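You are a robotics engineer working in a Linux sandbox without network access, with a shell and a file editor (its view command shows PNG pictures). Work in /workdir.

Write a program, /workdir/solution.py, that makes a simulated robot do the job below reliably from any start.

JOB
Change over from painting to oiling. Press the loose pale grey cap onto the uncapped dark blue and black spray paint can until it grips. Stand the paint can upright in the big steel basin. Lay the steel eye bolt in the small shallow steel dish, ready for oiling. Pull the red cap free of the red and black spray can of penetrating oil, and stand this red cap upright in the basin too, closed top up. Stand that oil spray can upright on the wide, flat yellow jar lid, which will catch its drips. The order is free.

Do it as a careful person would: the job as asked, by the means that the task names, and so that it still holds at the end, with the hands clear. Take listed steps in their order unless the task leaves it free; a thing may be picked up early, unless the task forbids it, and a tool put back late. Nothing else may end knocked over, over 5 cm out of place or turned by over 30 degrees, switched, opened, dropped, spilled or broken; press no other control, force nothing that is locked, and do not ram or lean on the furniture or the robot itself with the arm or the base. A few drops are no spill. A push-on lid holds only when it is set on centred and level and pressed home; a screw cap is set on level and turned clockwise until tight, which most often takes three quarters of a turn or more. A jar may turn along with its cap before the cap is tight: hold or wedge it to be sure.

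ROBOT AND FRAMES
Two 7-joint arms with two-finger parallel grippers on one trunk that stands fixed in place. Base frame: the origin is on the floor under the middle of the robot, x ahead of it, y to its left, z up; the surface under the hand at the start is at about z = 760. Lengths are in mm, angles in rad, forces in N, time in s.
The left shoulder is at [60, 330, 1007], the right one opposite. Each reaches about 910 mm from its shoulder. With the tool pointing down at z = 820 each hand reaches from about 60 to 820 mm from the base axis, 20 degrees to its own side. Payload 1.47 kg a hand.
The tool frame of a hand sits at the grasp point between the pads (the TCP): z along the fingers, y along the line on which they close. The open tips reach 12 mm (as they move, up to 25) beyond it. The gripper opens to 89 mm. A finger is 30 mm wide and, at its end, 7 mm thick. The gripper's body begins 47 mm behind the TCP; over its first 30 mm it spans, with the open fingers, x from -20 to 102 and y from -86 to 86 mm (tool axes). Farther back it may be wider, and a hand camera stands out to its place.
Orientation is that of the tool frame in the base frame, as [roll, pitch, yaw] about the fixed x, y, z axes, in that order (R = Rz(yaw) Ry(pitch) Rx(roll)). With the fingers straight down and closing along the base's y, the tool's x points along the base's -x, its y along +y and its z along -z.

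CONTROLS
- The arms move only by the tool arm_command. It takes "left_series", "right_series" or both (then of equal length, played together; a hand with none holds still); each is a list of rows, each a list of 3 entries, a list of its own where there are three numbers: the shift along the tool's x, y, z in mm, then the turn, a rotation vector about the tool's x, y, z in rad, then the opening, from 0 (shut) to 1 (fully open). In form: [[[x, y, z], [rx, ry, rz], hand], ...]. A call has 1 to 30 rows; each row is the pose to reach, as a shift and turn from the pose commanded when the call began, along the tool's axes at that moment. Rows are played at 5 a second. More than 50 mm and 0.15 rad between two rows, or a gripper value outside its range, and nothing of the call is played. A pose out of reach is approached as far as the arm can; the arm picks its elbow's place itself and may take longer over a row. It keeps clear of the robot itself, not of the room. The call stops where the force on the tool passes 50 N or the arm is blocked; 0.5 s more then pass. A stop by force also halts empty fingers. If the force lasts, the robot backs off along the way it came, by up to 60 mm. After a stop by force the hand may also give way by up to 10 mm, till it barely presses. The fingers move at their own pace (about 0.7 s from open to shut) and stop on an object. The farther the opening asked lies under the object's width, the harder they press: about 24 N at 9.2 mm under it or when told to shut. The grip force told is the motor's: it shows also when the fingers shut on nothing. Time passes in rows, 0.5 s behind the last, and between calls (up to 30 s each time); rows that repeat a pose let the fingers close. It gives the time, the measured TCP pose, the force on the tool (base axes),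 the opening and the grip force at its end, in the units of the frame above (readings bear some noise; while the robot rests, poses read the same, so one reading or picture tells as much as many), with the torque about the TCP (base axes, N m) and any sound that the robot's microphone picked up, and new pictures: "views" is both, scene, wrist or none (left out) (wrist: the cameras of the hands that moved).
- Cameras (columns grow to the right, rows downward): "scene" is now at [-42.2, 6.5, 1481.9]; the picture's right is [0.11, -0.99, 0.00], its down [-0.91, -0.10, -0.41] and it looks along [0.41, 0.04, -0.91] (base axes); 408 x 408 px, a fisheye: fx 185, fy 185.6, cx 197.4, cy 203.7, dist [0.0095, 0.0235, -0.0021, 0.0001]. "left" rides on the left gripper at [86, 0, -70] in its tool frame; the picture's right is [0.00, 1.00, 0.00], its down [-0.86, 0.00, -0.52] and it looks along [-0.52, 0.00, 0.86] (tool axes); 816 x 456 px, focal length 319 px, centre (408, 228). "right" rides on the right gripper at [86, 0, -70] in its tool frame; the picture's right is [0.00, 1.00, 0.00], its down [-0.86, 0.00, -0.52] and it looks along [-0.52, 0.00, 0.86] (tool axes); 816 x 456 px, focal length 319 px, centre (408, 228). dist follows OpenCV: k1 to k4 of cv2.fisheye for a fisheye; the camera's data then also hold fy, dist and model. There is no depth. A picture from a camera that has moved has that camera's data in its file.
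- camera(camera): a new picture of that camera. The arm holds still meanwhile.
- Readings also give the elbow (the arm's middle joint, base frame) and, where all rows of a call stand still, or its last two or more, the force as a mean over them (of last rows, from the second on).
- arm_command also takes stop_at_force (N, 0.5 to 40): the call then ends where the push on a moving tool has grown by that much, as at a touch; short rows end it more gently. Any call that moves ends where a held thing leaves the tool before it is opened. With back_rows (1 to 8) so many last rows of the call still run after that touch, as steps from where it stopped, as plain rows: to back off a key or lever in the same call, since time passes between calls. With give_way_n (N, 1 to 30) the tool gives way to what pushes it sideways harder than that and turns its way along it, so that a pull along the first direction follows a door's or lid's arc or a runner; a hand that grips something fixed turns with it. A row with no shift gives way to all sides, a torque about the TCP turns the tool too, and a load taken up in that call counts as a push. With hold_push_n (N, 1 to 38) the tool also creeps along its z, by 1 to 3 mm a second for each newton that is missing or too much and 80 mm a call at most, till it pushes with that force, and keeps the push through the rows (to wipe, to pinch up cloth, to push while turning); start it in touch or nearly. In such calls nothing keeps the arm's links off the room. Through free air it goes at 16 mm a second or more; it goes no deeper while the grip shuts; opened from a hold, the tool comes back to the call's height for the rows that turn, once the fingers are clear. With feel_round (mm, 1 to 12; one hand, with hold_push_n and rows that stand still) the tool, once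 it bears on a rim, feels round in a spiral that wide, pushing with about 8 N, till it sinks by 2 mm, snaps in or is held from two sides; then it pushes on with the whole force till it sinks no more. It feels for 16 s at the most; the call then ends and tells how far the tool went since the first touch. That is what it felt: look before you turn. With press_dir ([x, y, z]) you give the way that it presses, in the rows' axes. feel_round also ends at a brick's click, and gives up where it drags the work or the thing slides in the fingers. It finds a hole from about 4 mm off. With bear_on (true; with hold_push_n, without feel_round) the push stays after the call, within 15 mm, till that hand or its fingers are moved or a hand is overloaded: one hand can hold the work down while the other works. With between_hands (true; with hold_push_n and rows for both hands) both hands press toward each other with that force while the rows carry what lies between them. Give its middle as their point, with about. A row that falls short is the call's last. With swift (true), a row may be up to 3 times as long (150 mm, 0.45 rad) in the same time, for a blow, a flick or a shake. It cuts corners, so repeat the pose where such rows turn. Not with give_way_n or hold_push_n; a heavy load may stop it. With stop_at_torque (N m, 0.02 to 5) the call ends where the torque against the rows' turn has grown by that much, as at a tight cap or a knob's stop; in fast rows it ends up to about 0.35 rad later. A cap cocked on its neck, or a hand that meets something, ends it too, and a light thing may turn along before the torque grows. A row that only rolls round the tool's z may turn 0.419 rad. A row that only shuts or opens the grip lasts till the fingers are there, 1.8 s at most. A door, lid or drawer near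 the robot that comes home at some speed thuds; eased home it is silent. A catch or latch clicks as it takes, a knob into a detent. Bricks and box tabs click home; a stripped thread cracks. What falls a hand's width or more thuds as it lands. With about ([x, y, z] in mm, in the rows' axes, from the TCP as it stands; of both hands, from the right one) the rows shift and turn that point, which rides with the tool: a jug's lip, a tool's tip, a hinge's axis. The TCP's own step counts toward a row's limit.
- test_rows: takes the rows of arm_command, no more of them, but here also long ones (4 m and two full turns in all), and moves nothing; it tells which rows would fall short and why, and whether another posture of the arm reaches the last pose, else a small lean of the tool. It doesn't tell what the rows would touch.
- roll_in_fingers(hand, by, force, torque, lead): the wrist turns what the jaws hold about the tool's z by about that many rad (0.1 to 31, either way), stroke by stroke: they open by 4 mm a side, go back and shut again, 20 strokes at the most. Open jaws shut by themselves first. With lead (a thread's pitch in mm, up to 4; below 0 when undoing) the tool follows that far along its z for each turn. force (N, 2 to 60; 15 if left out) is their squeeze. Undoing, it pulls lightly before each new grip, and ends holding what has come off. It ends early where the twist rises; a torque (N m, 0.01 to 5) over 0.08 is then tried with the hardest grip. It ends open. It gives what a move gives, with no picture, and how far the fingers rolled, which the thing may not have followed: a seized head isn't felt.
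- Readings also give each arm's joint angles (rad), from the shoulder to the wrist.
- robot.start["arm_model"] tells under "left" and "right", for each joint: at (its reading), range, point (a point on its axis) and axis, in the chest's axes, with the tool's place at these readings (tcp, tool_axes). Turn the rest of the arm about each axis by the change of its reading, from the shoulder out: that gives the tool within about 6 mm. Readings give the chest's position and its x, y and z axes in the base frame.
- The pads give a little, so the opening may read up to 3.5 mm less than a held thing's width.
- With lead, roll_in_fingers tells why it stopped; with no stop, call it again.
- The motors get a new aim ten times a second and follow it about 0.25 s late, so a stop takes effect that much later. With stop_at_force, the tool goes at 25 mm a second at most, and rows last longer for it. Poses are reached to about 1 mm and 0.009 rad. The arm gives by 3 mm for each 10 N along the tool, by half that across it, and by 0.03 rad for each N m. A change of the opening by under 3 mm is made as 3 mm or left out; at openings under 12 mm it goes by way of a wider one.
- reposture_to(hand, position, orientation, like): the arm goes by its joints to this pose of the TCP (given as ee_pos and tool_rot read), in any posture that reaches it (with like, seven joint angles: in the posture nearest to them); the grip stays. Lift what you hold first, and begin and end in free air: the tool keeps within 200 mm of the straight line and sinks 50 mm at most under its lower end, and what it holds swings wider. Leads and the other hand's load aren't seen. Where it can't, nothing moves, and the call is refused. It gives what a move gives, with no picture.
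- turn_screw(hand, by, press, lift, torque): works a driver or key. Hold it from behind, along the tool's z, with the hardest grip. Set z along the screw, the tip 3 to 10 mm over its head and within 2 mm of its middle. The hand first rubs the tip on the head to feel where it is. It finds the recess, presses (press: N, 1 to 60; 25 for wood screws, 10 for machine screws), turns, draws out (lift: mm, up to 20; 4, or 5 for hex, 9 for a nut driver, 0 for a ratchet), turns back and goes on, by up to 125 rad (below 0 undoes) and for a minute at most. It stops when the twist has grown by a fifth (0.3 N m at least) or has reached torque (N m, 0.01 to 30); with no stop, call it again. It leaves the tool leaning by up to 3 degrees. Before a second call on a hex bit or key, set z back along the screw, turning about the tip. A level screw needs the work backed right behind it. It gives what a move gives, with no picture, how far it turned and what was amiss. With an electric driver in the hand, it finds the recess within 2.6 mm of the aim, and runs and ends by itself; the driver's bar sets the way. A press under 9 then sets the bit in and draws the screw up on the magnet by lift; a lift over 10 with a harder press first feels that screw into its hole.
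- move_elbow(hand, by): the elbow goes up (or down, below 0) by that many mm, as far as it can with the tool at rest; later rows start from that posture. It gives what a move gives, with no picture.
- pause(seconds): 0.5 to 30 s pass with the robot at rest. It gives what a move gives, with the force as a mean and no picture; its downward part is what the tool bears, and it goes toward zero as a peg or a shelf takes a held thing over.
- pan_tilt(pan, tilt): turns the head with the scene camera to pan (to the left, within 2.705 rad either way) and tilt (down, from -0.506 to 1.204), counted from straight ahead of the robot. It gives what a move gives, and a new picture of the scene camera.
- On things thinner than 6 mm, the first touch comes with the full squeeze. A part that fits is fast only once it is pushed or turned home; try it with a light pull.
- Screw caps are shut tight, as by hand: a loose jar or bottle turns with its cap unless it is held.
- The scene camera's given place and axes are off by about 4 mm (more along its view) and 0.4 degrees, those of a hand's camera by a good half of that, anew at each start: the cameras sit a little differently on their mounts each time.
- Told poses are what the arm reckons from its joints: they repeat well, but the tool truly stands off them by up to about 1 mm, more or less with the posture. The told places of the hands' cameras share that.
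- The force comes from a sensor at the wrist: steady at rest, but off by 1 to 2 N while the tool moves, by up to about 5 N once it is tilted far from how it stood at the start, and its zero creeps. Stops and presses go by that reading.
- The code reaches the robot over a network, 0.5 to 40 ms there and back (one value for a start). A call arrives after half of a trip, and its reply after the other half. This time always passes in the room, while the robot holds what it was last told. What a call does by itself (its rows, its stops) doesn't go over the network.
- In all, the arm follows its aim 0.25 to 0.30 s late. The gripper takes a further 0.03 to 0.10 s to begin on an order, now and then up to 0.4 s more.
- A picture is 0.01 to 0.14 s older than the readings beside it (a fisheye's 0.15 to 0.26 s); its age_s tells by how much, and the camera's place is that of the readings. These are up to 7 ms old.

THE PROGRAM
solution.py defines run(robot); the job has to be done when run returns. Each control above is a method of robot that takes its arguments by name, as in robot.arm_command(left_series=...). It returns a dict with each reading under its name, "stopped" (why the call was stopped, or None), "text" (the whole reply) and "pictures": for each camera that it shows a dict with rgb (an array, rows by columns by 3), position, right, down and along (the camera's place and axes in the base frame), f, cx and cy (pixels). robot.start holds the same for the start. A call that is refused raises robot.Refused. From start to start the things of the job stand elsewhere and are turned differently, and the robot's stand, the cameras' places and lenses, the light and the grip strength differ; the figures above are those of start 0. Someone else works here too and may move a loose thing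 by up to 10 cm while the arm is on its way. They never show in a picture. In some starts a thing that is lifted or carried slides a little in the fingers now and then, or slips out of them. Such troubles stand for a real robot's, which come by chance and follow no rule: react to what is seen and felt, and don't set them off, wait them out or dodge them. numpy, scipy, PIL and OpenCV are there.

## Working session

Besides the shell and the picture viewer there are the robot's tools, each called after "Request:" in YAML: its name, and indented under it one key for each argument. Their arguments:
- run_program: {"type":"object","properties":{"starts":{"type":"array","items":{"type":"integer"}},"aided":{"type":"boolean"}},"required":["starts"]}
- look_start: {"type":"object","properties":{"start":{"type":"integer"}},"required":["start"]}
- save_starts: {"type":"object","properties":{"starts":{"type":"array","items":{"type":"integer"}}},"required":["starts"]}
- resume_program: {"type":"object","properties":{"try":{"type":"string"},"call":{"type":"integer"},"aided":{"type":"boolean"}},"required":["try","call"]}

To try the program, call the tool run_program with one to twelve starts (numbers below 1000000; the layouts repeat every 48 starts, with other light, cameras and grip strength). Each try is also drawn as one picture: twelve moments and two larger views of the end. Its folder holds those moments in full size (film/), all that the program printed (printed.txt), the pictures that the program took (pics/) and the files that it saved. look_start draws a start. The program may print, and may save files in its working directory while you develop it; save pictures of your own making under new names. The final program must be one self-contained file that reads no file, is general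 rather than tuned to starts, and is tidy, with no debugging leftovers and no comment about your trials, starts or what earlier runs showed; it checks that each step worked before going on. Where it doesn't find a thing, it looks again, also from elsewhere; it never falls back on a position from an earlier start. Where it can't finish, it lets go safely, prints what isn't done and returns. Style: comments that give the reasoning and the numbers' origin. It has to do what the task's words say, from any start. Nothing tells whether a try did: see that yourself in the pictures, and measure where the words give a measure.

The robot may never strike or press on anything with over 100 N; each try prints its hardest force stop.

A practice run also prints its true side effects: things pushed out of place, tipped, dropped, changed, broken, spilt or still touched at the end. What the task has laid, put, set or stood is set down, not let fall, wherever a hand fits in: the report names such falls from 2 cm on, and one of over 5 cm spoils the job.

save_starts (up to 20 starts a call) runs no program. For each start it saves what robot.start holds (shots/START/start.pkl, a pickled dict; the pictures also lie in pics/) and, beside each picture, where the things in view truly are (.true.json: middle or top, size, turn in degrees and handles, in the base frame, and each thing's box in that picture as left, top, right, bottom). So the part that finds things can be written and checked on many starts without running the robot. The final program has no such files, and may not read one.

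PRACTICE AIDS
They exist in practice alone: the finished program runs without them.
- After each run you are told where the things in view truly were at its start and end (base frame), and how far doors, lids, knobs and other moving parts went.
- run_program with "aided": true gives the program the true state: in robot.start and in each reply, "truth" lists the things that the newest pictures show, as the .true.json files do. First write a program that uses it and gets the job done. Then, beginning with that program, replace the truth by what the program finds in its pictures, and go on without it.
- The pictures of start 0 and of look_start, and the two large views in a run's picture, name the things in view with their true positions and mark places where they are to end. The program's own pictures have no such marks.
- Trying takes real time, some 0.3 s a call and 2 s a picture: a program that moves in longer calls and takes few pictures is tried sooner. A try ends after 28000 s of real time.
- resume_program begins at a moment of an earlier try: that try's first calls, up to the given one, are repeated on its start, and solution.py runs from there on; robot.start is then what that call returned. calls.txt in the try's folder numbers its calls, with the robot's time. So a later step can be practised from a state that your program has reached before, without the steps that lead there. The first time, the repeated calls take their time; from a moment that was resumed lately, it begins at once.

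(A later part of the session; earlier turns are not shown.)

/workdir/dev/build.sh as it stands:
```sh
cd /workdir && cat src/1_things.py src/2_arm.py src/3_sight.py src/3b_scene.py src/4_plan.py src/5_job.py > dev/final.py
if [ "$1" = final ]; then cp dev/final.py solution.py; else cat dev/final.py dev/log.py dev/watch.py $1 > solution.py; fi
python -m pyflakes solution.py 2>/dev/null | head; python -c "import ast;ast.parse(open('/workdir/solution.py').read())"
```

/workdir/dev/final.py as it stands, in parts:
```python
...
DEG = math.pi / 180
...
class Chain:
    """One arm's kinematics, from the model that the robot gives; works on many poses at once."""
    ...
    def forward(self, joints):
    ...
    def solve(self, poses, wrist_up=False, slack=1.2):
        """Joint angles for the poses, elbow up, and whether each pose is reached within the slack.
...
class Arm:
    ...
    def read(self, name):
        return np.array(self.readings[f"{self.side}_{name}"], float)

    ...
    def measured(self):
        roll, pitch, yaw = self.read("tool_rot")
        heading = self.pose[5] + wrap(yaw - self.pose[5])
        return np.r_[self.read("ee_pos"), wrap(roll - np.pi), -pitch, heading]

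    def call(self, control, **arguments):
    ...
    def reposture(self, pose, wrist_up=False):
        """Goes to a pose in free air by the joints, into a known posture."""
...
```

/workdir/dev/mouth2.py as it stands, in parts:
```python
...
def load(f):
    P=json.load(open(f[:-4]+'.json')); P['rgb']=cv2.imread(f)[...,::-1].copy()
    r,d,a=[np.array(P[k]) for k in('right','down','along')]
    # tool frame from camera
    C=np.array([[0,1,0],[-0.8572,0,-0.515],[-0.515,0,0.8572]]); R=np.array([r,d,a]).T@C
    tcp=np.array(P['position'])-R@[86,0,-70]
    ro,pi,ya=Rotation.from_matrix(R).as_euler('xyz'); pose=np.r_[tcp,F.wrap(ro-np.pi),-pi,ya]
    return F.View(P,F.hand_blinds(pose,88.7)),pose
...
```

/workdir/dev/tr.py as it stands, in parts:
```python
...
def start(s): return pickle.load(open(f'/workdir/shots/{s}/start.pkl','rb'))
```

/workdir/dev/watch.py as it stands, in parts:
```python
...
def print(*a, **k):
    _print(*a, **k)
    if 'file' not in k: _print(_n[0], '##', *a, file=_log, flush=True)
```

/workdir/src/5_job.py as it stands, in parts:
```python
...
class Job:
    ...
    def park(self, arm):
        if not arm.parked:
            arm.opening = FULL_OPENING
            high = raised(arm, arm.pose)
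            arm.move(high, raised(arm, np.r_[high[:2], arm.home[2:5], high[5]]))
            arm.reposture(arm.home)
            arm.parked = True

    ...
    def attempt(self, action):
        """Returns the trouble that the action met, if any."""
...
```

Request:
run_program:
  starts: [7,3,12]
  aided: true

```text
start 7: the program ran to its end; ended at 61 s after 36 calls; force stops 0; side effects: none; picture: runs/056_start7/film.png
truly, at the start (base frame, mm): spray can middle [789.0, -145.0, 849.0], turned -100.0 degrees; steel basin middle [620.0, -330.0, 797.0], turned -90.0 degrees; eye bolt middle [513.0, 119.0, 764.0], turned 101.0 degrees; steel parts dish middle [519.0, 352.0, 781.0], turned -113.0 degrees; penetrating oil can middle [750.0, 57.0, 841.0], turned 30.0 degrees; lid middle [750.0, 57.0, 913.0], turned 30.0 degrees; yellow jar lid middle [730.0, 250.0, 768.0], turned -90.0 degrees; lid middle [550.0, -100.0, 786.0], turned -90.0 degrees
truly, at the end (base frame, mm): spray can middle [789.0, -145.0, 849.0], turned -100.0 degrees; steel basin middle [620.0, -330.0, 797.0], turned -90.0 degrees; eye bolt middle [513.0, 119.0, 764.0], turned 101.0 degrees; steel parts dish middle [519.0, 352.0, 781.0], turned -113.0 degrees; penetrating oil can middle [750.0, 57.0, 841.0], turned 30.0 degrees; lid middle [750.0, 57.0, 913.0], turned 30.0 degrees; yellow jar lid middle [730.0, 250.0, 768.0], turned -90.0 degrees; lid middle [552.0, -29.0, 786.0], turned -90.0 degrees; top middle drawer unit drawer middle [700.0, -72.0, 627.0], slid to 0.0 (shut 0.0, open 455.0); brown rag middle [917.0, -101.0, 774.0], its own corners [[850.0, -7.0, 761.0], [846.0, -158.0, 761.0], [964.0, -152.0, 761.0], [997.0, -85.0, 761.0]], 45% lying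 open; second middle drawer unit drawer middle [700.0, -72.0, 502.0], slid to 0.0 (shut 0.0, open 455.0); blue pliers middle [871.0, -328.0, 766.0], turned -159.0 degrees; pry bar middle [758.0, -438.0, 767.0], turned -162.0 degrees; blue pliers handle middle [886.0, -340.0, 766.0], turned to 0.0 degrees (shut 0.0, open 32.0); red pliers middle [860.0, -380.0, 770.0], turned -179.0 degrees; red pliers handle middle [868.0, -403.0, 773.0], turned to -0.0 degrees (shut 0.0, open 32.0)
truly, parts that move: top middle drawer unit drawer slides from 0 (shut) to 455 (open) mm: 0 at the start, 0 to 0 on the way, 0 at the end; second middle drawer unit drawer slides from 0 (shut) to 455 (open) mm: 0 at the start, 0 to 0 on the way, 0 at the end; blue pliers handle turns from 0 (shut) to 32 (open) degrees: 0 at the start, 0 to 0 on the way, 0 at the end; red pliers handle turns from 0 (shut) to 32 (open) degrees: -0 at the start, -0 to -0 on the way, -0 at the end; third middle drawer unit drawer slides from 0 (shut) to 455 (open) mm: 0 at the start, 0 to 0 on the way, 0 at the end
tip None [552.  -29.5 811. ] [-0. -0. -1.]
14
  no hand can do that with the grey cap
wedge no hand can do that with the grey cap [552.  -29.5 811. ] [-0. -0. -1.] 306.0367624975797
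  the grey cap has moved
up the grey cap has moved [554.5 -28.  760. ] [0. 0. 1.]

start 3: the program ran to its end; ended at 190 s after 123 calls; force stops 0; side effects: none; picture: runs/056_start3/film.png
truly, at the start (base frame, mm): spray can middle [712.0, -92.0, 849.0], turned -150.0 degrees; steel basin middle [620.0, -280.0, 797.0], turned -90.0 degrees; eye bolt middle [599.0, 66.0, 764.0], turned 128.0 degrees; steel parts dish middle [550.0, 346.0, 781.0], turned 57.0 degrees; penetrating oil can middle [703.0, 57.0, 841.0], turned 96.0 degrees; lid middle [703.0, 57.0, 913.0], turned 96.0 degrees; yellow jar lid middle [730.0, 300.0, 768.0], turned -90.0 degrees; lid middle [550.0, -50.0, 786.0], turned -90.0 degrees
truly, at the end (base frame, mm): spray can middle [712.0, -92.0, 849.0], turned -150.0 degrees; steel basin middle [619.0, -285.0, 797.0], turned -126.0 degrees; eye bolt middle [599.0, 66.0, 764.0], turned 128.0 degrees; steel parts dish middle [550.0, 346.0, 781.0], turned 57.0 degrees; penetrating oil can middle [703.0, 57.0, 841.0], turned 96.0 degrees; lid middle [703.0, 57.0, 913.0], turned 96.0 degrees; yellow jar lid middle [730.0, 300.0, 768.0], turned -90.0 degrees; lid middle [511.0, -48.0, 786.0], turned 10.0 degrees; pry bar middle [758.0, -388.0, 767.0], turned -162.0 degrees; second middle drawer unit drawer middle [700.0, -22.0, 502.0], slid to 0.0 (shut 0.0, open 455.0)
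truly, parts that move: top middle drawer unit drawer slides from 0 (shut) to 455 (open) mm: 0 at the start, 0 to 0 on the way, 0 at the end; second middle drawer unit drawer slides from 0 (shut) to 455 (open) mm: 0 at the start, 0 to 0 on the way, 0 at the end; blue pliers handle turns from 0 (shut) to 32 (open) degrees: 0 at the start, 0 to 0 on the way, 0 at the end; red pliers handle turns from 0 (shut) to 32 (open) degrees: -0 at the start, -0 to -0 on the way, -0 at the end; third middle drawer unit drawer slides from 0 (shut) to 455 (open) mm: 0 at the start, 0 to 0 on the way, 0 at the end
tip None [ 587.  -116.3  792.6] [-0.5  0.9  0. ]
6
lower True [ 487.9 -145.8  807.5    0.     0.3   -0.8]
wedge None [ 505.3 -191.9  793. ] [0.7 0.7 0. ] 140.08747267346226
up None [535.4 -17.5 793. ] [0.7 0.7 0. ]
  the grey cap has moved
up the grey cap has moved [572.6  15.  793. ] [-0.7 -0.7 -0. ]
up None [537.  -21.1 793. ] [0.7 0.7 0. ]
up None [511.2 -48.  760. ] [0. 0. 1.]

start 12: the program ran to its end; ended at 170 s after 123 calls; force stops 0; side effects: none; picture: runs/056_start12/film.png
truly, at the start (base frame, mm): spray can middle [665.0, -9.0, 849.0], turned -15.0 degrees; steel basin middle [520.0, -280.0, 797.0], turned -90.0 degrees; eye bolt middle [512.0, 62.0, 764.0], turned 46.0 degrees; steel parts dish middle [412.0, 333.0, 781.0], turned -61.0 degrees; penetrating oil can middle [635.0, 109.0, 841.0], turned -171.0 degrees; lid middle [635.0, 109.0, 913.0], turned -171.0 degrees; yellow jar lid middle [630.0, 300.0, 768.0], turned -90.0 degrees; lid middle [450.0, -50.0, 786.0], turned -90.0 degrees
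truly, at the end (base frame, mm): spray can middle [665.0, -9.0, 849.0], turned -15.0 degrees; steel basin middle [520.0, -280.0, 797.0], turned -90.0 degrees; eye bolt middle [512.0, 62.0, 764.0], turned 46.0 degrees; steel parts dish middle [412.0, 333.0, 781.0], turned -61.0 degrees; penetrating oil can middle [635.0, 109.0, 841.0], turned -171.0 degrees; lid middle [635.0, 109.0, 913.0], turned -171.0 degrees; yellow jar lid middle [630.0, 300.0, 768.0], turned -90.0 degrees; lid middle [436.0, -56.0, 793.0], turned -91.0 degrees; top middle drawer unit drawer middle [600.0, -22.0, 627.0], slid to 0.0 (shut 0.0, open 455.0); parts case latch middle [557.0, 766.0, 810.0], turned to -0.0 degrees (shut 0.0, open 90.0)
truly, parts that move: parts case latch turns from 0 (shut) to 90 (open) degrees: -0 at the start, -0 to -0 on the way, -0 at the end; top middle drawer unit drawer slides from 0 (shut) to 455 (open) mm: 0 at the start, 0 to 0 on the way, 0 at the end; second middle drawer unit drawer slides from 0 (shut) to 455 (open) mm: 0 at the start, 0 to 0 on the way, 0 at the end; blue pliers handle turns from 0 (shut) to 32 (open) degrees: 0 at the start, 0 to 0 on the way, 0 at the end; red pliers handle turns from 0 (shut) to 32 (open) degrees: -0 at the start, -0 to -0 on the way, -0 at the end
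tip None [509.5 -90.1 793. ] [-0.8  0.6  0. ]
16
lower True [519.6 -89.9 807.1   0.    0.3  -1.6]
wedge None [ 543.  -133.5  793. ] [-1. -0.  0.] 140.52224023277654
up None [450.7 -50.  793. ] [-1.  -0.2  0. ]
up None [454. -56. 793.] [-1.  0.  0.]
  the right arm fell short of its aim
up the right arm fell short of its aim [455.  -56.7 793. ] [-1.  0.  0.]
  the right arm fell short of its aim
up the right arm fell short of its aim [455.  -56.7 793. ] [-1.  0.  0.]
```

```bash
cd /workdir; grep -v 'move<park\|reposture<park\|camera 0' runs/056_start12/log.txt | cut -c1-190 | tail -62
```

```text
63 t100.5 l arm_co 11 feel<approach<grip<take [519.1 -99.3 807. ] [  0.  15. -95.] F [ 0.5 -0.3  0.3] gap 88.9 0.2 -  
64 V019 cpu0.2 grey =0.24/1.0 | ERR grey cap:20 
65 t101.8 l arm_co 1 set_opening<grip<take<transfer [519.3 -99.3 807. ] [  0.  15. -95.] F [0.3 0.  0.5] gap 53.4 22.8 -  
66 t103.0 l arm_co 3 move<take<transfer<make_room_for_tipping [519.4 -87.7 848.5] [  0.  15. -95.] F [ 0.2 -0.4 -0.1] gap 53.4 22.7 grey cap  
67 t106.5 l arm_co 15 move<carry<bring<set_down [430.  -39.9 848.1] [  0.  15. -91.] F [ 0.4 -0.2  0.3] gap 53.4 23.1 grey cap  
68 V020 cpu0.1 paint=0.39/0.2 | ERR LOAD [-19.5   4.5  -5.3] tilt 89.9 
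69 t107.4 l arm_co 1 move<lower<set_down<transfer [430.1 -40.2 848. ] [  0.  15. -91.] F [ 0.2 -0.1  0.2] gap 53.4 23.3 grey cap  
70 t109.3 l arm_co 7 feel<lower<set_down<transfer [429.6 -40.9 816.5] [  0.  15. -91.] F [ 0.2 -0.1  0.5] gap 53.4 22.5 grey cap  
71 t111.3 l arm_co 11 feel<lower<set_down<transfer [429.6 -40.9 806.9] [  0.  15. -91.] F [0.2 0.  0.6] gap 53.4 22.7 grey cap  stopped in row 7 (left hand): the force on the tool changed by
72 V021 cpu0.1  | ERR LOAD [-19.6   3.9  -5.1] tilt 89.9 
73 t112.3 l arm_co 1 set_opening<release<let_go<set_down [429.5 -40.8 806.8] [  0.  15. -91.] F [ 0.3 -0.1  0.3] gap 65.1 0.0 -  
74 t113.5 l arm_co 3 move<release<let_go<set_down [429.8 -16.6 898.2] [  0.  15. -91.] F [ 0.1 -0.2  0. ] gap 65.1 0.0 -  
75 V022 cpu0.2 oil c=0.43/0.3 paint=0.45/0.3 grey =0.50/1.0 eye b=0.06/0.2 | ERR grey cap:4 
75 ## up None [450.7 -50.  793. ] [-1.  -0.2  0. ]
78 t126.4 r arm_co 13 move<travel<approach<grip [424.6 -53.9 996. ] [-0.  0.  9.] F [-0.5 -0.1 -0.1] gap 88.9 0.0 -  
79 V023 cpu0.1 basin=0.68/0.5 grey =0.50/1.0 eye b=0.46/0.7 | ERR basin:3 eye bolt:1 grey cap:5 
80 t127.7 r arm_co 3 move<approach<grip<take [422.3 -53.9 887. ] [-0. -0. 10.] F [-0.7  0.  -0.2] gap 88.9 0.1 -  
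81 V024 cpu0.2 basin=0.46/0.3 grey =0.40/1.0 eye b=0.26/0.5 | ERR eye bolt:3 grey cap:6 
82 t128.8 r arm_co 1 move<approach<grip<take [423.  -55.7 851.5] [ 0.  0. 10.] F [-0.4  0.   0. ] gap 88.9 0.1 -  
83 V025 cpu0.2 grey =0.41/1.0 eye b=0.15/0.5 | ERR grey cap:6 
84 t129.8 r arm_co 1 move<approach<grip<take [422.2 -55.1 843.6] [-0.  0. 11.] F [-0.2  0.1 -0.2] gap 88.9 0.1 -  
85 t130.6 r arm_co 1 move<approach<grip<take [423.1 -55.7 844.6] [ 0. -0. 12.] F [-0.5  0.2 -0.2] gap 88.9 0.1 -  
86 t133.3 r arm_co 11 feel<approach<grip<take [423.4 -55.4 792.7] [ 0. -0. 12.] F [-0.2 -0.1  0. ] gap 88.9 0.1 -  
87 V026 cpu0.2 grey =0.42/0.9 eye b=0.10/0.3 | ERR grey cap:4 
88 t134.7 r arm_co 1 set_opening<grip<take<transfer [423.3 -55.5 792.8] [ 0. -0. 12.] F [-0.3  0.1  0. ] gap 65.1 22.6 -  
89 t135.8 r arm_co 3 move<take<transfer<make_room_for_tipping [423.2 -55.5 834.7] [ 0. -0. 12.] F [-0.3 -0.1 -0.3] gap 65.1 23.3 grey cap  
90 t137.0 r arm_co 3 move<carry<bring<set_down [429.  -60.1 834.8] [-0. -0.  1.] F [-0.4  0.3 -0.1] gap 65.1 23.4 grey cap  
91 V027 cpu0.1 eye b=0.68/0.8 | ERR eye bolt:1 LOAD [-4.1  0.   0. ] tilt 89.9 
92 t137.8 r arm_co 1 move<lower<set_down<transfer [428.6 -60.4 835.2] [-0. -0.  1.] F [-0.4  0.1 -0.1] gap 65.1 22.8 grey cap  
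93 t139.8 r arm_co 7 feel<lower<set_down<transfer [428.7 -60.5 802.3] [-0. -1.  1.] F [-0.3  0.   0.1] gap 65.1 22.8 grey cap  
94 t141.7 r arm_co 11 feel<lower<set_down<transfer [428.7 -60.5 792.3] [-0. -0.  1.] F [-0.5 -0.1  0.5] gap 65.1 22.9 grey cap  stopped in row 7 (right hand): the force on the tool changed b
95 V028 cpu0.2 eye b=0.19/0.5 | ERR LOAD [-4.4 -0.6  0.5] tilt 89.9 
96 t142.9 r arm_co 1 set_opening<release<let_go<set_down [428.8 -60.5 792.3] [-0. -0.  1.] F [-0.2  0.1  0.1] gap 80.0 0.0 -  
97 t144.0 r arm_co 3 move<release<let_go<set_down [429.1 -60.1 887.9] [-0. -0.  1.] F [-0.5 -0.2  0.3] gap 80.0 0.0 -  
98 V029 cpu0.1 basin=0.46/0.2 grey =0.44/1.0 eye b=0.55/0.8 | ERR eye bolt:0 grey cap:6 
98 ## up None [454. -56. 793.] [-1.  0.  0.]
99 t147.4 r arm_co 13 move<travel<approach<grip [ 337.3  -53.8 1005.1] [ 0. 65. -1.] F [ 0.3 -0.3  0.5] gap 88.9 0.0 -  
100 V030 cpu0.2 basin=0.50/1.0 dish=0.43/0.5 yello=0.71/1.0 oil c=0.49/1.0 paint=0.49/1.0 grey =0.56/1.0 eye b=0.58/1.0 | ERR basin:3 dish:2 yellow lid:6 oil can:3 paint can:2 eye bolt:0 gre
101 t149.7 r arm_co 5 move<approach<grip<set_upright [338.2 -53.6 833.1] [-0. 65. -1.] F [ 0.5 -0.3  0.6] gap 88.9 0.0 -  
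102 V031 cpu0.2 basin=0.41/0.4 yello=0.59/0.8 oil c=0.42/0.3 paint=0.45/0.3 grey =0.55/1.0 eye b=0.59/1.0 | ERR basin:3 yellow lid:6 oil can:3 paint can:2 eye bolt:0 grey cap:5 
103 t151.7 r arm_co 1 move<approach<grip<set_upright [369.  -54.8 818.5] [-0. 65. -0.] F [ 0.6 -0.1  0.6] gap 88.9 0.0 -  
104 V032 cpu0.2 basin=0.42/0.3 yello=0.55/0.6 oil c=0.40/0.4 paint=0.46/0.3 grey =0.54/1.0 eye b=0.59/1.0 | ERR basin:3 yellow lid:6 oil can:3 eye bolt:0 grey cap:5 
105 t152.9 r arm_co 1 move<approach<grip<set_upright [377.  -54.6 815.1] [ 0. 65. -2.] F [ 0.4 -0.4  0.7] gap 88.9 0.1 -  
106 t155.7 r arm_co 11 feel<approach<grip<set_upright [424.  -55.6 793.1] [ 0. 65. -1.] F [ 0.6 -0.3  0.9] gap 88.9 0.0 -  
107 V033 cpu0.2 oil c=0.37/0.4 paint=0.40/0.3 grey =0.50/1.0 eye b=0.57/1.0 | ERR oil can:3 eye bolt:0 grey cap:4 
108 t157.0 r arm_co 1 set_opening<grip<set_upright<<lambda> [424.  -55.6 793.2] [ 0. 65. -1.] F [ 0.6 -0.3  0.8] gap 65.9 22.8 -  
109 t158.1 r arm_co 22 set_upright<<lambda><attempt<perform [424.1 -55.6 793.9] [ 0. 64. -1.] F [ 0.5 -0.4  0.6] gap 65.9 23.1 grey cap  
110 t158.9 r arm_co 8 set_upright<<lambda><attempt<perform [424.1 -55.6 793.8] [ 0. 64. -1.] F [ 0.5 -0.4  0.8] gap 65.9 22.6 grey cap  
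111 t159.6 r arm_co 1 move<lower<set_upright<<lambda> [424.1 -55.6 793.8] [ 0. 64. -1.] F [ 0.6 -0.4  0.7] gap 65.9 22.8 grey cap  
112 t160.4 r arm_co 13 move<lower<set_upright<<lambda> [424.1 -55.6 793.8] [ 0. 64. -1.] F [ 0.6 -0.3  0.8] gap 65.9 23.0 grey cap  
113 t161.1 r arm_co 13 move<lower<set_upright<<lambda> [424.1 -55.6 793.7] [ 0. 64. -1.] F [ 0.6 -0.4  0.7] gap 65.9 22.2 grey cap  
113 ##   the right arm fell short of its aim
114 t161.9 r arm_co 1 move<lower<set_down<<lambda> [424.  -60.  793.6] [ 0. 65. -0.] F [ 0.5 -0.3  0.9] gap 65.9 22.6 grey cap  
115 t162.9 r arm_co 2 feel<lower<set_down<<lambda> [424.5 -60.4 803. ] [ 0. 65. -0.] F [ 0.6 -0.3  0.6] gap 65.9 22.3 grey cap  
116 t164.8 r arm_co 11 feel<lower<set_down<<lambda> [424.4 -59.7 792.4] [ 0. 65. -0.] F [0.7 0.  1.2] gap 65.9 22.3 grey cap  stopped in row 7 (right hand): the force on the tool changed by 
117 V034 cpu0.1 oil c=0.35/0.4 paint=0.42/0.3 eye b=0.60/1.0 | ERR oil can:3 eye bolt:0 LOAD [-3.1 -0.3 -4.7] tilt 89.9 
118 t165.9 r arm_co 1 set_opening<release<let_go<set_down [424.4 -59.7 792.4] [ 0. 65. -0.] F [ 0.6 -0.2  0.7] gap 80.0 0.1 -  
119 t167.1 r arm_co 3 move<release<let_go<set_down [338.2 -60.4 833.3] [ 0. 65. -0.] F [ 0.7 -0.1  0.8] gap 80.0 0.0 -  
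120 V035 cpu0.2 basin=0.39/0.4 yello=0.57/0.8 oil c=0.41/0.3 paint=0.44/0.3 grey =0.52/1.0 eye b=0.57/1.0 | ERR basin:3 yellow lid:6 oil can:3 paint can:2 eye bolt:0 grey cap:7 
120 ## up the right arm fell short of its aim [455.  -56.7 793. ] [-1.  0.  0.]
123 ##   the right arm fell short of its aim
123 ## up the right arm fell short of its aim [455.  -56.7 793. ] [-1.  0.  0.]
```

```bash
cd /workdir; grep -v 'move<park\|reposture<park\|camera 0' runs/056_start3/log.txt | cut -c1-190 | sed -n 28,80p
```

```text
25 t45.5 r arm_co 1 move<lower<set_upright<<lambda> [ 582.4 -104.9  800.5] [ -0. -35. -60.] F [-0.4 -0.1 -0.2] gap 65.1 22.3 grey cap  
26 t46.3 r arm_co 1 feel<lower<set_upright<<lambda> [ 582.3 -104.9  802.5] [ -0. -35. -60.] F [-0.4  0.  -0.2] gap 65.1 21.7 grey cap  
27 t47.9 r arm_co 11 feel<lower<set_upright<<lambda> [ 582.5 -104.3  795.9] [ -0. -35. -60.] F [-0.6  1.   0.5] gap 65.1 22.0 grey cap  stopped in row 6 (right hand): the force on the tool c
28 t48.9 r arm_co 1 set_opening<release<let_go<set_upright [ 582.7 -104.7  796. ] [ -0. -35. -60.] F [-0.7  0.9  0.5] gap 80.0 0.0 -  
29 t50.0 r arm_co 3 move<release<let_go<set_upright [ 609.3 -151.3  873.6] [ -0. -35. -60.] F [-0.4  0.3 -0.2] gap 80.0 0.0 -  
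30 V009 cpu0.2 basin=0.14/0.2 dish=0.35/0.4 oil c=0.52/0.2 paint=0.42/0.3 grey =0.37/0.6 eye b=0.51/1.0 | ERR dish:4 eye bolt:0 grey cap:8 
30 ## tip None [ 587.  -116.3  792.6] [-0.5  0.9  0. ]
30 ## 6
31 t55.4 r arm_co 22 move<travel<approach<grip [ 537.5 -120.6 1003.9] [ 0. 13. 25.] F [ 0.5 -0.4  0. ] gap 88.9 0.0 -  
32 t56.1 r arm_co 1 move<travel<approach<grip [ 533.2 -119.5 1003.6] [ 0. 15. 30.] F [ 0.6  0.2 -0.3] gap 88.9 0.2 -  
33 V010 cpu0.1 basin=0.43/0.9 grey =0.58/1.0 eye b=0.50/1.0 | ERR basin:5 eye bolt:1 grey cap:5 
34 t57.4 r arm_co 3 move<approach<grip<take [ 535.1 -121.2  898.5] [ 0. 15. 30.] F [-0.1 -0.5 -0.4] gap 88.9 0.0 -  
35 V011 cpu0.1 basin=0.41/0.4 grey =0.53/1.0 eye b=0.48/0.2 | ERR basin:5 grey cap:6 
36 t58.5 r arm_co 1 move<approach<grip<take [ 542.6 -116.   864.5] [ 0. 15. 30.] F [ 0.   0.3 -0.3] gap 88.9 0.1 -  
37 V012 cpu0.1 basin=0.34/0.2 grey =0.51/1.0 | ERR grey cap:5 
38 t59.4 r arm_co 1 move<approach<grip<take [ 545.7 -116.   856.5] [ 0. 15. 30.] F [0.6 0.2 0.2] gap 88.9 0.1 -  
39 t60.1 r arm_co 1 move<approach<grip<take [ 545.6 -114.   857.4] [ 0. 15. 30.] F [0.1 0.1 0.4] gap 88.9 0.0 -  
40 t62.9 r arm_co 11 feel<approach<grip<take [ 556.9 -107.   807. ] [ 0. 15. 30.] F [ 0.3  0.1 -0.3] gap 88.9 0.0 -  
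41 V013 cpu0.1 grey =0.47/1.0 | ERR grey cap:5 
42 t64.1 r arm_co 1 set_opening<grip<take<wedge [ 556.6 -107.1  807.1] [ 0. 15. 31.] F [0.2 0.1 0.2] gap 51.5 21.4 -  
43 t65.3 r arm_co 3 move<take<wedge<attempt [ 547.1 -113.7  848.6] [ 0. 15. 30.] F [ 0.3  0.  -0.4] gap 51.5 21.6 grey cap  
44 t68.8 r arm_co 15 move<carry<bring<wedge [ 487.9 -145.8  923.2] [  0.  15. -44.] F [ 0.1  0.  -0.2] gap 51.5 22.2 grey cap  
45 V014 cpu0.2 basin=0.61/0.3 oil c=0.41/0.3 paint=0.42/0.2 eye b=0.52/1.0 | ERR basin:5 eye bolt:1 LOAD [  2.6   0.2 -11.4] tilt 90.1 
46 t69.8 r arm_co 1 move<lower<wedge<attempt [ 487.9 -145.7  923.1] [ -0.  15. -45.] F [ 0.2  0.  -0.4] gap 51.5 22.1 grey cap  
47 t75.0 r arm_co 22 feel<lower<wedge<attempt [ 487.7 -145.6  819.2] [ -0.  15. -45.] F [ 0.3 -0.3  0.6] gap 51.5 21.3 grey cap  stopped in row 22 (right hand): the force on the tool changed
48 t76.0 r arm_co 12 feel<lower<wedge<attempt [ 487.6 -145.5  819.2] [ -0.  15. -45.] F [0.  0.1 0.5] gap 51.5 22.1 grey cap  stopped in row 2 (right hand): the force on the tool changed by 
48 ## lower True [ 487.9 -145.8  807.5    0.     0.3   -0.8]
49 t76.8 r arm_co 1 move<wedge<attempt<perform [ 487.5 -145.2  820.2] [ -0.  15. -45.] F [ 0.2 -0.2  0.1] gap 51.5 22.1 grey cap  
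50 t77.7 r arm_co 2 move<wedge<attempt<perform [ 503.4 -160.7  820.1] [  0.  15. -45.] F [0.4 0.  0.1] gap 51.5 22.1 grey cap  
51 t78.8 r arm_co 2 feel<wedge<attempt<perform [ 503.5 -160.9  819.3] [ -0.  15. -45.] F [ 0.1 -0.1  0.4] gap 51.5 21.6 grey cap  stopped in row 2 (right hand): the force on the tool changed
52 t79.7 r arm_co 1 set_opening<release<let_go<wedge [ 503.5 -160.9  819.3] [ -0.  15. -45.] F [0.2 0.  0.1] gap 64.4 0.0 -  
53 t80.9 r arm_co 3 move<release<let_go<wedge [ 485.6 -143.9  910.4] [  0.  15. -45.] F [ 0.1 -0.2  0. ] gap 64.4 0.1 -  
54 V015 cpu0.2 basin=0.58/0.3 oil c=0.41/0.2 grey =0.40/1.0 eye b=0.48/1.0 | ERR eye bolt:1 grey cap:7 
54 ## wedge None [ 505.3 -191.9  793. ] [0.7 0.7 0. ] 140.08747267346226
57 t95.8 l arm_co 17 move<travel<approach<grip [ 492.9 -139.6  999.2] [  0.  15. -45.] F [-0.2 -0.2  0. ] gap 88.9 0.2 -  
58 V016 cpu0.3 basin=0.76/0.4 dish=0.41/0.3 yello=0.65/0.6 oil c=0.48/0.6 paint=0.57/0.5 grey =0.41/1.0 eye b=0.57/1.0 | ERR basin:5 yellow lid:4 oil can:0 paint can:1 eye bolt:1 grey cap:5 
59 t98.0 l arm_co 3 move<approach<grip<take [ 491.2 -139.6  896.5] [  0.  15. -45.] F [0.1 0.  0.2] gap 88.9 0.1 -  
60 t98.8 l arm_co 1 move<approach<grip<take [ 489.3 -139.9  898.8] [  0.  15. -45.] F [ 0.2  0.2 -0.3] gap 88.9 0.1 -  
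61 V017 cpu0.2 basin=0.59/0.3 grey =0.41/1.0 eye b=0.50/1.0 | ERR eye bolt:1 grey cap:6 
62 t99.8 l arm_co 1 move<approach<grip<take [ 497.1 -148.4  865.7] [ -0.  15. -47.] F [ 0.  -0.4  0.2] gap 88.9 0.1 -  
63 V018 cpu0.2 basin=0.52/0.3 grey =0.45/1.0 eye b=0.50/1.0 | ERR eye bolt:1 grey cap:3 
64 t100.7 l arm_co 1 move<approach<grip<take [ 493.9 -145.5  857.6] [  0.  15. -45.] F [-0.1  0.1 -0.1] gap 88.9 0.0 -  
65 t103.5 l arm_co 11 feel<approach<grip<take [ 502.6 -155.6  806.9] [ -0.  15. -45.] F [ 0.  -0.1  0. ] gap 88.9 0.1 -  
66 V019 cpu0.1 grey =0.29/0.8 | ERR grey cap:4 
67 t104.8 l arm_co 1 set_opening<grip<take<transfer [ 502.8 -155.4  807.2] [  0.  15. -45.] F [0.  0.1 0.1] gap 52.3 22.1 -  
68 t105.9 l arm_co 3 move<take<transfer<make_room_for_tipping [ 495.1 -147.1  849.5] [  0.  15. -45.] F [ 0.   0.3 -0.3] gap 52.3 21.7 grey cap  
69 t110.5 l arm_co 20 move<carry<bring<set_down [534.   15.7 848.6] [ -0.  15. -45.] F [-0.2 -0.1  0. ] gap 52.3 21.8 grey cap  
70 V020 cpu0.1 oil c=0.43/0.3 eye b=0.58/1.0 | ERR eye bolt:1 LOAD [-0.8  0.1 -0.6] tilt 90.1 
71 t111.4 l arm_co 1 move<lower<set_down<transfer [534.5  15.8 848.7] [  0.  15. -45.] F [-0.3  0.1  0. ] gap 52.3 21.9 grey cap  
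72 t112.1 l arm_co 1 move<lower<set_down<transfer [533.2  16.  848.6] [  0.  15. -45.] F [-0.2  0.1  0. ] gap 52.3 21.7 grey cap  
73 t114.1 l arm_co 7 feel<lower<set_down<transfer [533.3  16.2 816.9] [  0.  15. -45.] F [-0.1  0.3  0. ] gap 52.3 21.9 grey cap  
74 t116.0 l arm_co 11 feel<lower<set_down<transfer [533.3  15.8 806.9] [  0.  15. -45.] F [-0.1  0.2  0.5] gap 52.3 21.6 grey cap  stopped in row 7 (left hand): the force on the tool changed
75 V021 cpu0.1 eye b=0.66/1.0 | ERR eye bolt:1 LOAD [-1.6  0.5 -0.1] tilt 90.0 
```

```bash
cd /workdir; grep -v 'move<park\|reposture<park\|camera 0' runs/056_start3/log.txt | cut -c1-170 | sed -n 14,28p; echo; tail -6 runs/056_start12/log.txt | cut -c1-220; sed -n 108,114p runs/056_start12/calls.txt | cut -c1-400; cat dev/log.py
```

```text
13 t30.0 r arm_co 11 move<travel<approach<grip [ 506.4   15.6 1004.3] [ -0.  55. -60.] F [ 0.5 -0.4  0. ] gap 88.9 0.1 -  
14 V005 cpu0.2 basin=0.68/1.0 oil c=0.63/0.8 paint=0.51/1.0 grey =0.47/1.0 eye b=0.53/1.0 | ERR basin:4 oil can:0 paint can:2 grey cap:2 eye bolt:0 
15 t31.6 r arm_co 4 move<approach<grip<set_upright [510.1  18.2 846. ] [ -0.  55. -60.] F [0.6 0.3 0.1] gap 88.9 0.0 -  
16 V006 cpu0.2 oil c=0.49/0.4 paint=0.46/0.3 grey =0.34/1.0 | ERR oil can:0 paint can:2 grey cap:2 
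17 t32.5 r arm_co 1 move<approach<grip<set_upright [525.6  -8.2 824.9] [ -0.  55. -60.] F [ 0.6  0.1 -0.2] gap 88.9 0.0 -  
18   FIND grey cap 130.0 1 ('grey cap', array([550.5, -50. , 760. ]), array([0., 0., 1.])) 0.68 cpu0.0
18 V007 cpu0.2 oil c=0.45/0.3 paint=0.41/0.4 grey =0.27/1.0 | ERR paint can:2 grey cap:1 
19 t33.5 r arm_co 1 move<approach<grip<set_upright [529.  -13.1 820.9] [ -0.  55. -60.] F [0.4 0.  0.3] gap 88.9 0.0 -  
20 t36.2 r arm_co 11 feel<approach<grip<set_upright [550.3 -49.8 790.6] [ -0.  55. -60.] F [0.3 0.  0.1] gap 88.9 0.1 -  
21   FIND grey cap 130.0 1 ('grey cap', array([550., -50., 760.]), array([0., 0., 1.])) 0.67 cpu0.0
21 V008 cpu0.2 paint=0.38/0.3 grey =0.22/0.7 | ERR paint can:2 grey cap:0 
22 t37.5 r arm_co 1 set_opening<grip<set_upright<<lambda> [550.3 -49.7 790.7] [ -0.  55. -60.] F [0.4 0.  0.1] gap 65.1 22.3 -  
23 t42.6 r arm_co 22 set_upright<<lambda><attempt<perform [574.1 -90.8 807.3] [  0. -10. -60.] F [-0.1  0.1 -0.1] gap 65.1 21.8 grey cap  
24 t44.8 r arm_co 8 set_upright<<lambda><attempt<perform [ 582.3 -104.7  800.4] [ -0. -35. -60.] F [-0.4 -0.2 -0.2] gap 65.1 21.8 grey cap  
25 t45.5 r arm_co 1 move<lower<set_upright<<lambda> [ 582.4 -104.9  800.5] [ -0. -35. -60.] F [-0.4 -0.1 -0.2] gap 65.1 22.3 grey cap  

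120 ## up the right arm fell short of its aim [455.  -56.7 793. ] [-1.  0.  0.]
121 t168.9 r arm_co 10 move<park<travel<approach [337.8 -60.  914.5] [-1. 65.  1.] F [ 0.4 -0.3  0.8] gap 88.9 0.0 -  
122 t169.7 r arm_co 6 move<park<travel<approach [337.7 -60.1 914.6] [-1. 65.  1.] F [ 0.5 -0.3  0.6] gap 88.9 0.1 -  
123 t170.4 r arm_co 6 move<park<travel<approach [337.7 -60.  914.6] [-1. 65.  1.] F [ 0.5 -0.3  0.6] gap 88.9 0.1 -  
123 ##   the right arm fell short of its aim
123 ## up the right arm fell short of its aim [455.  -56.7 793. ] [-1.  0.  0.]
108 157.0 s arm_command
109 158.1 s arm_command
110 158.9 s arm_command
111 159.6 s arm_command
112 160.4 s arm_command
113 161.1 s arm_command
114 161.9 s arm_command
import re as _re, sys as _sys
np.set_printoptions(precision=1, suppress=True, linewidth=200)
_log = open('log.txt', 'w'); _call = Arm.call; _n = [0]
def _logged(self, control, **a):
    r = _call(self, control, **a); _n[0] += 1
    f = _sys._getframe(1); chain = []
    while f and len(chain) < 5: chain.append(f.f_code.co_name); f = f.f_back
    rows = a.get(self.side + '_series', [])
    heard = _re.findall(r'heard: [a-z, ]*', r.get('text', ''))
    m = self.measured()
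    print(_n[0], f"t{self.readings['time_s']}", self.side[0], control[:6], len(rows), '<'.join(c for c in chain if c not in ('play',)), m[:3], (m[3:] / DEG).round(), 'F', self.read('contact_force'), 'gap', self.gap, self.read('grip_force'),
          self.load.kind if self.load else '-', heard or '', (r['stopped'] or '')[:130], file=_log, flush=True)
    return r
Arm.call = _logged
```

```bash
cd /workdir; cat dev/probe.py; cat > solution.py <<'E'
def run(robot):
    s = robot.start
    print(s['text'][:1500])
    print(s['right_joint angles'], s['right_elbow'])
    r = robot.test_rows(right_series=[[[0,0,0],[0,-0.1,0],0.6],[[0,0,0],[0,0.1,0],0.6],[[0,0,0],[0,-0.5,0],0.6],[[0,0,0],[0,0.5,0],0.6]])
    print(r['text'][:1200])
E
```

```text
import numpy as np
def run(robot):
    S=robot.start
    for s in('left','right'):
        print(s,S[s+'_ee_pos'],np.degrees(S[s+'_tool_rot']).round(),'F',S[s+'_contact_force'],'gap',S[s+'_finger_gap'])
    print('stopped',S.get('stopped'))
    T={}
    for c in('scene','left','right'):
        for t in robot.camera(camera=c).get('truth') or []:
            if any(k in t['name'] for k in('can','lid','basin','bolt','dish')) and 'case' not in t['name']: T[t['name'],round(min(t['size'])/3)]=t
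    for (n,_),t in T.items(): print(n,{k:v for k,v in t.items() if k not in('name','box','handles')})
```

Request:
resume_program:
  try: "runs/056_start12"
  call: 109

```text
start 12: the program ran to its end; ended at 158 s after 1 calls; force stops 0; side effects: spray paint/cap is still touched; picture: runs/057_start12/film.png
truly, at the start (base frame, mm): spray can middle [665.0, -9.0, 849.0], turned -15.0 degrees; steel basin middle [520.0, -280.0, 797.0], turned -90.0 degrees; eye bolt middle [512.0, 62.0, 764.0], turned 46.0 degrees; steel parts dish middle [412.0, 333.0, 781.0], turned -61.0 degrees; penetrating oil can middle [635.0, 109.0, 841.0], turned -171.0 degrees; lid middle [635.0, 109.0, 913.0], turned -171.0 degrees; yellow jar lid middle [630.0, 300.0, 768.0], turned -90.0 degrees; lid middle [450.0, -50.0, 786.0], turned -90.0 degrees
truly, at the end (base frame, mm): spray can middle [665.0, -9.0, 849.0], turned -15.0 degrees; steel basin middle [520.0, -280.0, 797.0], turned -90.0 degrees; eye bolt middle [512.0, 62.0, 764.0], turned 46.0 degrees; steel parts dish middle [412.0, 333.0, 781.0], turned -61.0 degrees; penetrating oil can middle [635.0, 109.0, 841.0], turned -171.0 degrees; lid middle [635.0, 109.0, 913.0], turned -171.0 degrees; yellow jar lid middle [630.0, 300.0, 768.0], turned -90.0 degrees; lid middle [435.0, -56.0, 794.0], turned -91.0 degrees; top middle drawer unit drawer middle [600.0, -22.0, 627.0], slid to 0.0 (shut 0.0, open 455.0); second middle drawer unit drawer middle [600.0, -22.0, 502.0], slid to 0.0 (shut 0.0, open 455.0); brown rag middle [817.0, -51.0, 774.0], its own corners [[750.0, 43.0, 761.0], [746.0, -108.0, 761.0], [864.0, -102.0, 761.0], [897.0, -35.0, 761.0]], 45% lying open; pry bar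 middle [658.0, -388.0, 767.0], turned -162.0 degrees; blue pliers middle [771.0, -278.0, 766.0], turned -159.0 degrees; blue pliers handle middle [786.0, -290.0, 766.0], turned to 0.0 degrees (shut 0.0, open 32.0); parts case latch middle [557.0, 766.0, 810.0], turned to -0.0 degrees (shut 0.0, open 90.0); red pliers middle [760.0, -330.0, 770.0], turned -179.0 degrees
truly, parts that move: parts case latch turns from 0 (shut) to 90 (open) degrees: -0 at the start, -0 to -0 on the way, -0 at the end; top middle drawer unit drawer slides from 0 (shut) to 455 (open) mm: 0 at the start, 0 to 0 on the way, 0 at the end; second middle drawer unit drawer slides from 0 (shut) to 455 (open) mm: 0 at the start, 0 to 0 on the way, 0 at the end; blue pliers handle turns from 0 (shut) to 32 (open) degrees: 0 at the start, 0 to 0 on the way, 0 at the end; red pliers handle turns from 0 (shut) to 32 (open) degrees: -0 at the start, -0 to -0 on the way, -0 at the end
time_s: 158.1
left_ee_pos: [421.1, 519.0, 1139.7]
left_tool_rot: [-3.14, -0.52, -0.002]
left_contact_force: [0.4, 0.0, 0.2]
left_ft_torque: [-0.02, 0.07, 0.01]
left_finger_gap: 88.9
left_grip_force: 0.1
left_joint angles: [-0.618, -0.569, -0.009, 2.238, 0.333, 1.063, -0.73]
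left_elbow: [-33.0, 264.2, 1282.0]
right_ee_pos: [424.0, -55.6, 793.9]
right_tool_rot: [-3.14, -1.12, -0.023]
right_contact_force: [0.5, -0.4, 0.6]
right_ft_torque: [0.03, 0.12, 0.04]
right_finger_gap: 65.9
right_grip_force: 23.1
right_joint angles: [-0.374, -2.012, 2.091, 2.508, 1.911, 0.559, 0.361]
right_elbow: [-160.2, -194.9, 858.1]
right hand out of reach, approached as far as the arm can: row 3 (row 3: the arm would meet the robot's body; short by 4.0 mm and 0.087 rad)
right joints allow a turn about the tool's z of: [0.0, -3.316]
chest position: [0.1, 0.0, 1007.1]
chest axes: [[1.0, 0.0, 0.0], [0.0, 1.0, 0.0], [0.0, 0.0, 1.0]]
head pan, tilt: [-0.066, 1.07]
[-0.374, -2.012, 2.091, 2.508, 1.911, 0.559, 0.361] [-160.2, -194.9, 858.1]
right hand would fall short: row 1, 3, 4 (row 1: the arm would meet the robot's body; short by 0.0 mm and 0.105 rad; no clear posture reaches the last pose from here; it does with the tool turned by [-0.017, 0.0, 0.262] rad about the base axes)
```

```bash
cd /workdir; cat > dev/wr.py <<'E'
import re, glob, pickle, sys, numpy as np
sys.path.insert(0, '/workdir/dev')
src = ''.join(open(f'/workdir/src/{n}.py').read() for n in ('1_things', '2_arm'))
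exec(src)
S = pickle.load(open('/workdir/shots/7/start.pkl', 'rb'))
ch = {'l': Chain(S, 'left'), 'r': Chain(S, 'right')}
rows = []; retry = []
for f in sorted(glob.glob('/workdir/runs/*/log.txt')):
    prev = None
    for line in open(f):
        m = re.match(r'(\d+) t[\d.]+ ([lr]) arm_co (\d+) (\S+) \[([^\]]*)\] \[([^\]]*)\]', line)
        if not m: 
            if 'camera' in line or 'repost' in line: prev = None
            continue
        p = np.r_[np.array(m[5].split(), float), np.array(m[6].split(), float) * DEG]
        rows.append((f.split('/')[3], int(m[1]), m[2], m[4], p))
        if prev and prev[0] == m[4] and prev[1] == m[2] and m[4].startswith('move') and int(m[3]) > 2 and prev[2] != 22:
            retry.append((f.split('/')[3], m[1], m[4], prev[2], m[3], p[:3]))
        prev = (m[4], m[2], int(m[3]))
print(len(rows), 'retries', len(retry))
from collections import Counter
print(Counter(r[2] for r in retry).most_common(20))
for r in retry:
    if 'travel' in r[2] or 'park' in r[2] or 'carry' in r[2]: print(r)
out = []
for s in 'lr':
    R = [r for r in rows if r[2] == s and r[4][4] < 70 * DEG]
    P = np.array([r[4] for r in R])
    j, ok = ch[s].solve(P)
    w = ch[s].forward(j)[2][:, 4]
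    d = np.hypot(w[:, 0], w[:, 1]); ds = np.linalg.norm(w - ch[s].shoulder, axis=1)
    out += [(d[i], ds[i], j[i, 3], R[i]) for i in range(len(R))]
seen = set()
for d, ds, b, r in sorted(out, key=lambda o: o[0]):
    if r[0] in seen: continue
    seen.add(r[0]); print(round(d), round(ds), round(b, 2), r[:4], r[4][:3], (r[4][3:] / DEG).round())
    if len(seen) > 14: break
E
python dev/wr.py | cut -c1-200 | tail -50
```

```text
('024_start36', '86', 'move<carry<bring<set_down', 3, '3', array([663.7, 236. , 928.3]))
('024_start36', '87', 'move<carry<bring<set_down', 3, '3', array([673. , 272. , 928.6]))
('024_start37', '34', 'move<carry<bring<set_down', 3, '3', array([658.5, 139.2, 947.1]))
('024_start37', '35', 'move<carry<bring<set_down', 3, '3', array([617.9, 154. , 947.5]))
('024_start37', '36', 'move<carry<bring<set_down', 3, '3', array([592.6, 119.6, 946.9]))
('024_start37', '98', 'move<carry<bring<set_down', 3, '3', array([581.4, 119.9, 911.6]))
('024_start37', '99', 'move<carry<bring<set_down', 3, '3', array([600.7, 156.6, 911.3]))
('024_start37', '100', 'move<carry<bring<set_down', 3, '3', array([617. , 186.3, 919.6]))
('024_start37', '101', 'move<carry<bring<set_down', 3, '3', array([634.1, 217.5, 927.1]))
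('024_start37', '105', 'move<carry<bring<set_down', 3, '3', array([673.2, 288.7, 926.5]))
('024_start37', '151', 'move<carry<bring<set_down', 3, '3', array([659.5, -70.6, 968.9]))
('024_start37', '152', 'move<carry<bring<set_down', 3, '3', array([ 652.7,  -91.5, 1000.7]))
('024_start37', '153', 'move<carry<bring<set_down', 3, '3', array([ 646.5, -112.9, 1043.8]))
('024_start37', '154', 'move<carry<bring<set_down', 3, '3', array([ 632.1, -154.6, 1044.3]))
('024_start37', '158', 'move<carry<bring<set_down', 3, '3', array([ 609. , -229. , 1045.3]))
('024_start37', '159', 'move<carry<bring<set_down', 3, '3', array([ 599.7, -256.2, 1044.8]))
('024_start39', '59', 'move<carry<bring<set_down', 3, '3', array([690.3, 120.9, 918.1]))
('024_start39', '60', 'move<carry<bring<set_down', 3, '3', array([687.2, 161.8, 909.5]))
('024_start39', '61', 'move<carry<bring<set_down', 3, '3', array([684.9, 188.1, 925.9]))
('024_start39', '62', 'move<carry<bring<set_down', 3, '3', array([681.4, 228.9, 925.5]))
('024_start39', '115', 'move<carry<bring<set_down', 3, '3', array([ 656.4,  -92.7, 1006.6]))
('024_start39', '116', 'move<carry<bring<set_down', 3, '3', array([ 643.9, -108.6, 1042.2]))
('024_start39', '117', 'move<carry<bring<set_down', 3, '3', array([ 620.7, -140.5, 1041.3]))
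('024_start39', '118', 'move<carry<bring<set_down', 3, '3', array([ 597.1, -173.1, 1041.8]))
('024_start39', '119', 'move<carry<bring<set_down', 3, '3', array([ 572.4, -205.1, 1042.4]))
('024_start39', '122', 'move<carry<bring<set_down', 3, '3', array([ 548.2, -236.5, 1041.9]))
('035_start43', '36', 'move<travel<_push<run', 10, '3', array([654.9,  -4. , 991.8]))
('035_start43', '37', 'move<travel<_push<run', 3, '3', array([655.8,  -4.2, 990.9]))
('038_start100', '82', 'move<carry<bring<cap_paint_can', 3, '3', array([730.2,  95.8, 997.3]))
('038_start100', '162', 'move<carry<bring<cap_paint_can', 16, '6', array([708.3, 146.4, 924.2]))
('038_start100', '163', 'move<carry<bring<cap_paint_can', 6, '6', array([708.4, 146.3, 924.2]))
('038_start100', '186', 'move<carry<bring<cap_paint_can', 5, '4', array([710. ,  66.1, 948.4]))
('038_start100', '187', 'move<carry<bring<cap_paint_can', 4, '4', array([709.7,  67.1, 949.5]))
('056_start12', '122', 'move<park<travel<approach', 10, '6', array([337.7, -60.1, 914.6]))
('056_start12', '123', 'move<park<travel<approach', 6, '6', array([337.7, -60. , 914.6]))
173 265 2.72 ('056_start12', 99, 'r', 'move<travel<approach<grip') [ 337.3  -53.8 1005.1] [ 0. 65. -1.]
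185 250 2.77 ('046_start1034', 103, 'r', 'move<release<let_go<set_upright') [368.7 -31.2 830.8] [-0. 65.  0.]
213 250 2.77 ('033_start4', 276, 'r', 'move<release<let_go<set_upright') [407.7 -59.3 833.9] [ 0. 65.  0.]
218 345 2.43 ('020_start25', 126, 'l', 'move<travel<approach<grip') [ 372.3   97.  1004.9] [-0. 45. 30.]
218 340 2.45 ('017_start32', 469, 'l', 'move<travel<approach<take') [219.9  54.8 999. ] [ -0.   0. -99.]
220 342 2.44 ('014_start32', 115, 'l', 'move<travel<approach<take') [223.7  53.2 998.2] [ -0.  -0. -96.]
246 489 1.84 ('024_start36', 139, 'r', 'move<release<let_go<set_upright') [398.9  73.7 833.3] [  0.  65. -32.]
254 419 2.15 ('055_start7', 68, 'r', 'move<park<travel<survey') [ 379.5  -59.6 1140.3] [ 0. 30.  0.]
254 418 2.15 ('024_start31', 148, 'l', 'move<park<travel<survey') [ 379.8   59.5 1139.4] [-0. 30.  0.]
254 418 2.15 ('019_start22', 17, 'l', 'move<park<travel<survey') [ 379.6   60.1 1139.8] [-0. 30.  0.]
254 418 2.15 ('021_start25', 21, 'r', 'move<park<travel<survey') [ 379.7  -60.  1140.2] [ 0. 30. -0.]
254 419 2.15 ('054_start7', 86, 'l', '_splay<move<park<travel') [ 379.8   60.1 1140.8] [ 0. 30.  0.]
254 419 2.15 ('053_start20', 17, 'l', 'move<park<travel<survey') [ 379.9   59.8 1140.1] [-0. 30.  0.]
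254 419 2.14 ('042_start212', 202, 'r', 'move<park<travel<approach') [ 379.9  -60.  1141.1] [ 0. 30. -0.]
254 418 2.15 ('023_start25', 54, 'l', 'move<park<travel<_tour') [ 380.1   59.9 1139.1] [-0. 30.  0.]
```

```bash
cd /workdir; cat > dev/scenU.py <<'E'
def run(robot):
    S = _pickle.load(open('/workdir/shots/12/start.pkl', 'rb'))
    for k in S:
        if k not in robot.start and k != 'pictures': robot.start[k] = S[k]
    j = Job(robot)
    a = j.right
    print(a.read('joint angles'), a.read('elbow'))
    r = a.call('move_elbow', hand='right', by=400)
    print(r['text'][-500:]); print(a.read('joint angles'), a.read('elbow'), a.measured())
    print(j.attempt(lambda: j.park(a)), a.read('joint angles'), a.read('elbow'), a.measured())
    if not a.parked:
        print(j.attempt(lambda: a.reposture(a.home)), a.read('joint angles'), a.read('elbow'), a.measured())
E
sh dev/build.sh dev/scenU.py; ls shots | tr '\n' ' '
```

```text
0 1 10 11 12 13 14 15 16 17 18 19 2 20 21 22 23 24 25 26 27 28 29 3 30 31 32 33 34 35 36 37 38 39 4 40 41 42 43 44 45 46 47 5 6 7 8 9 
```

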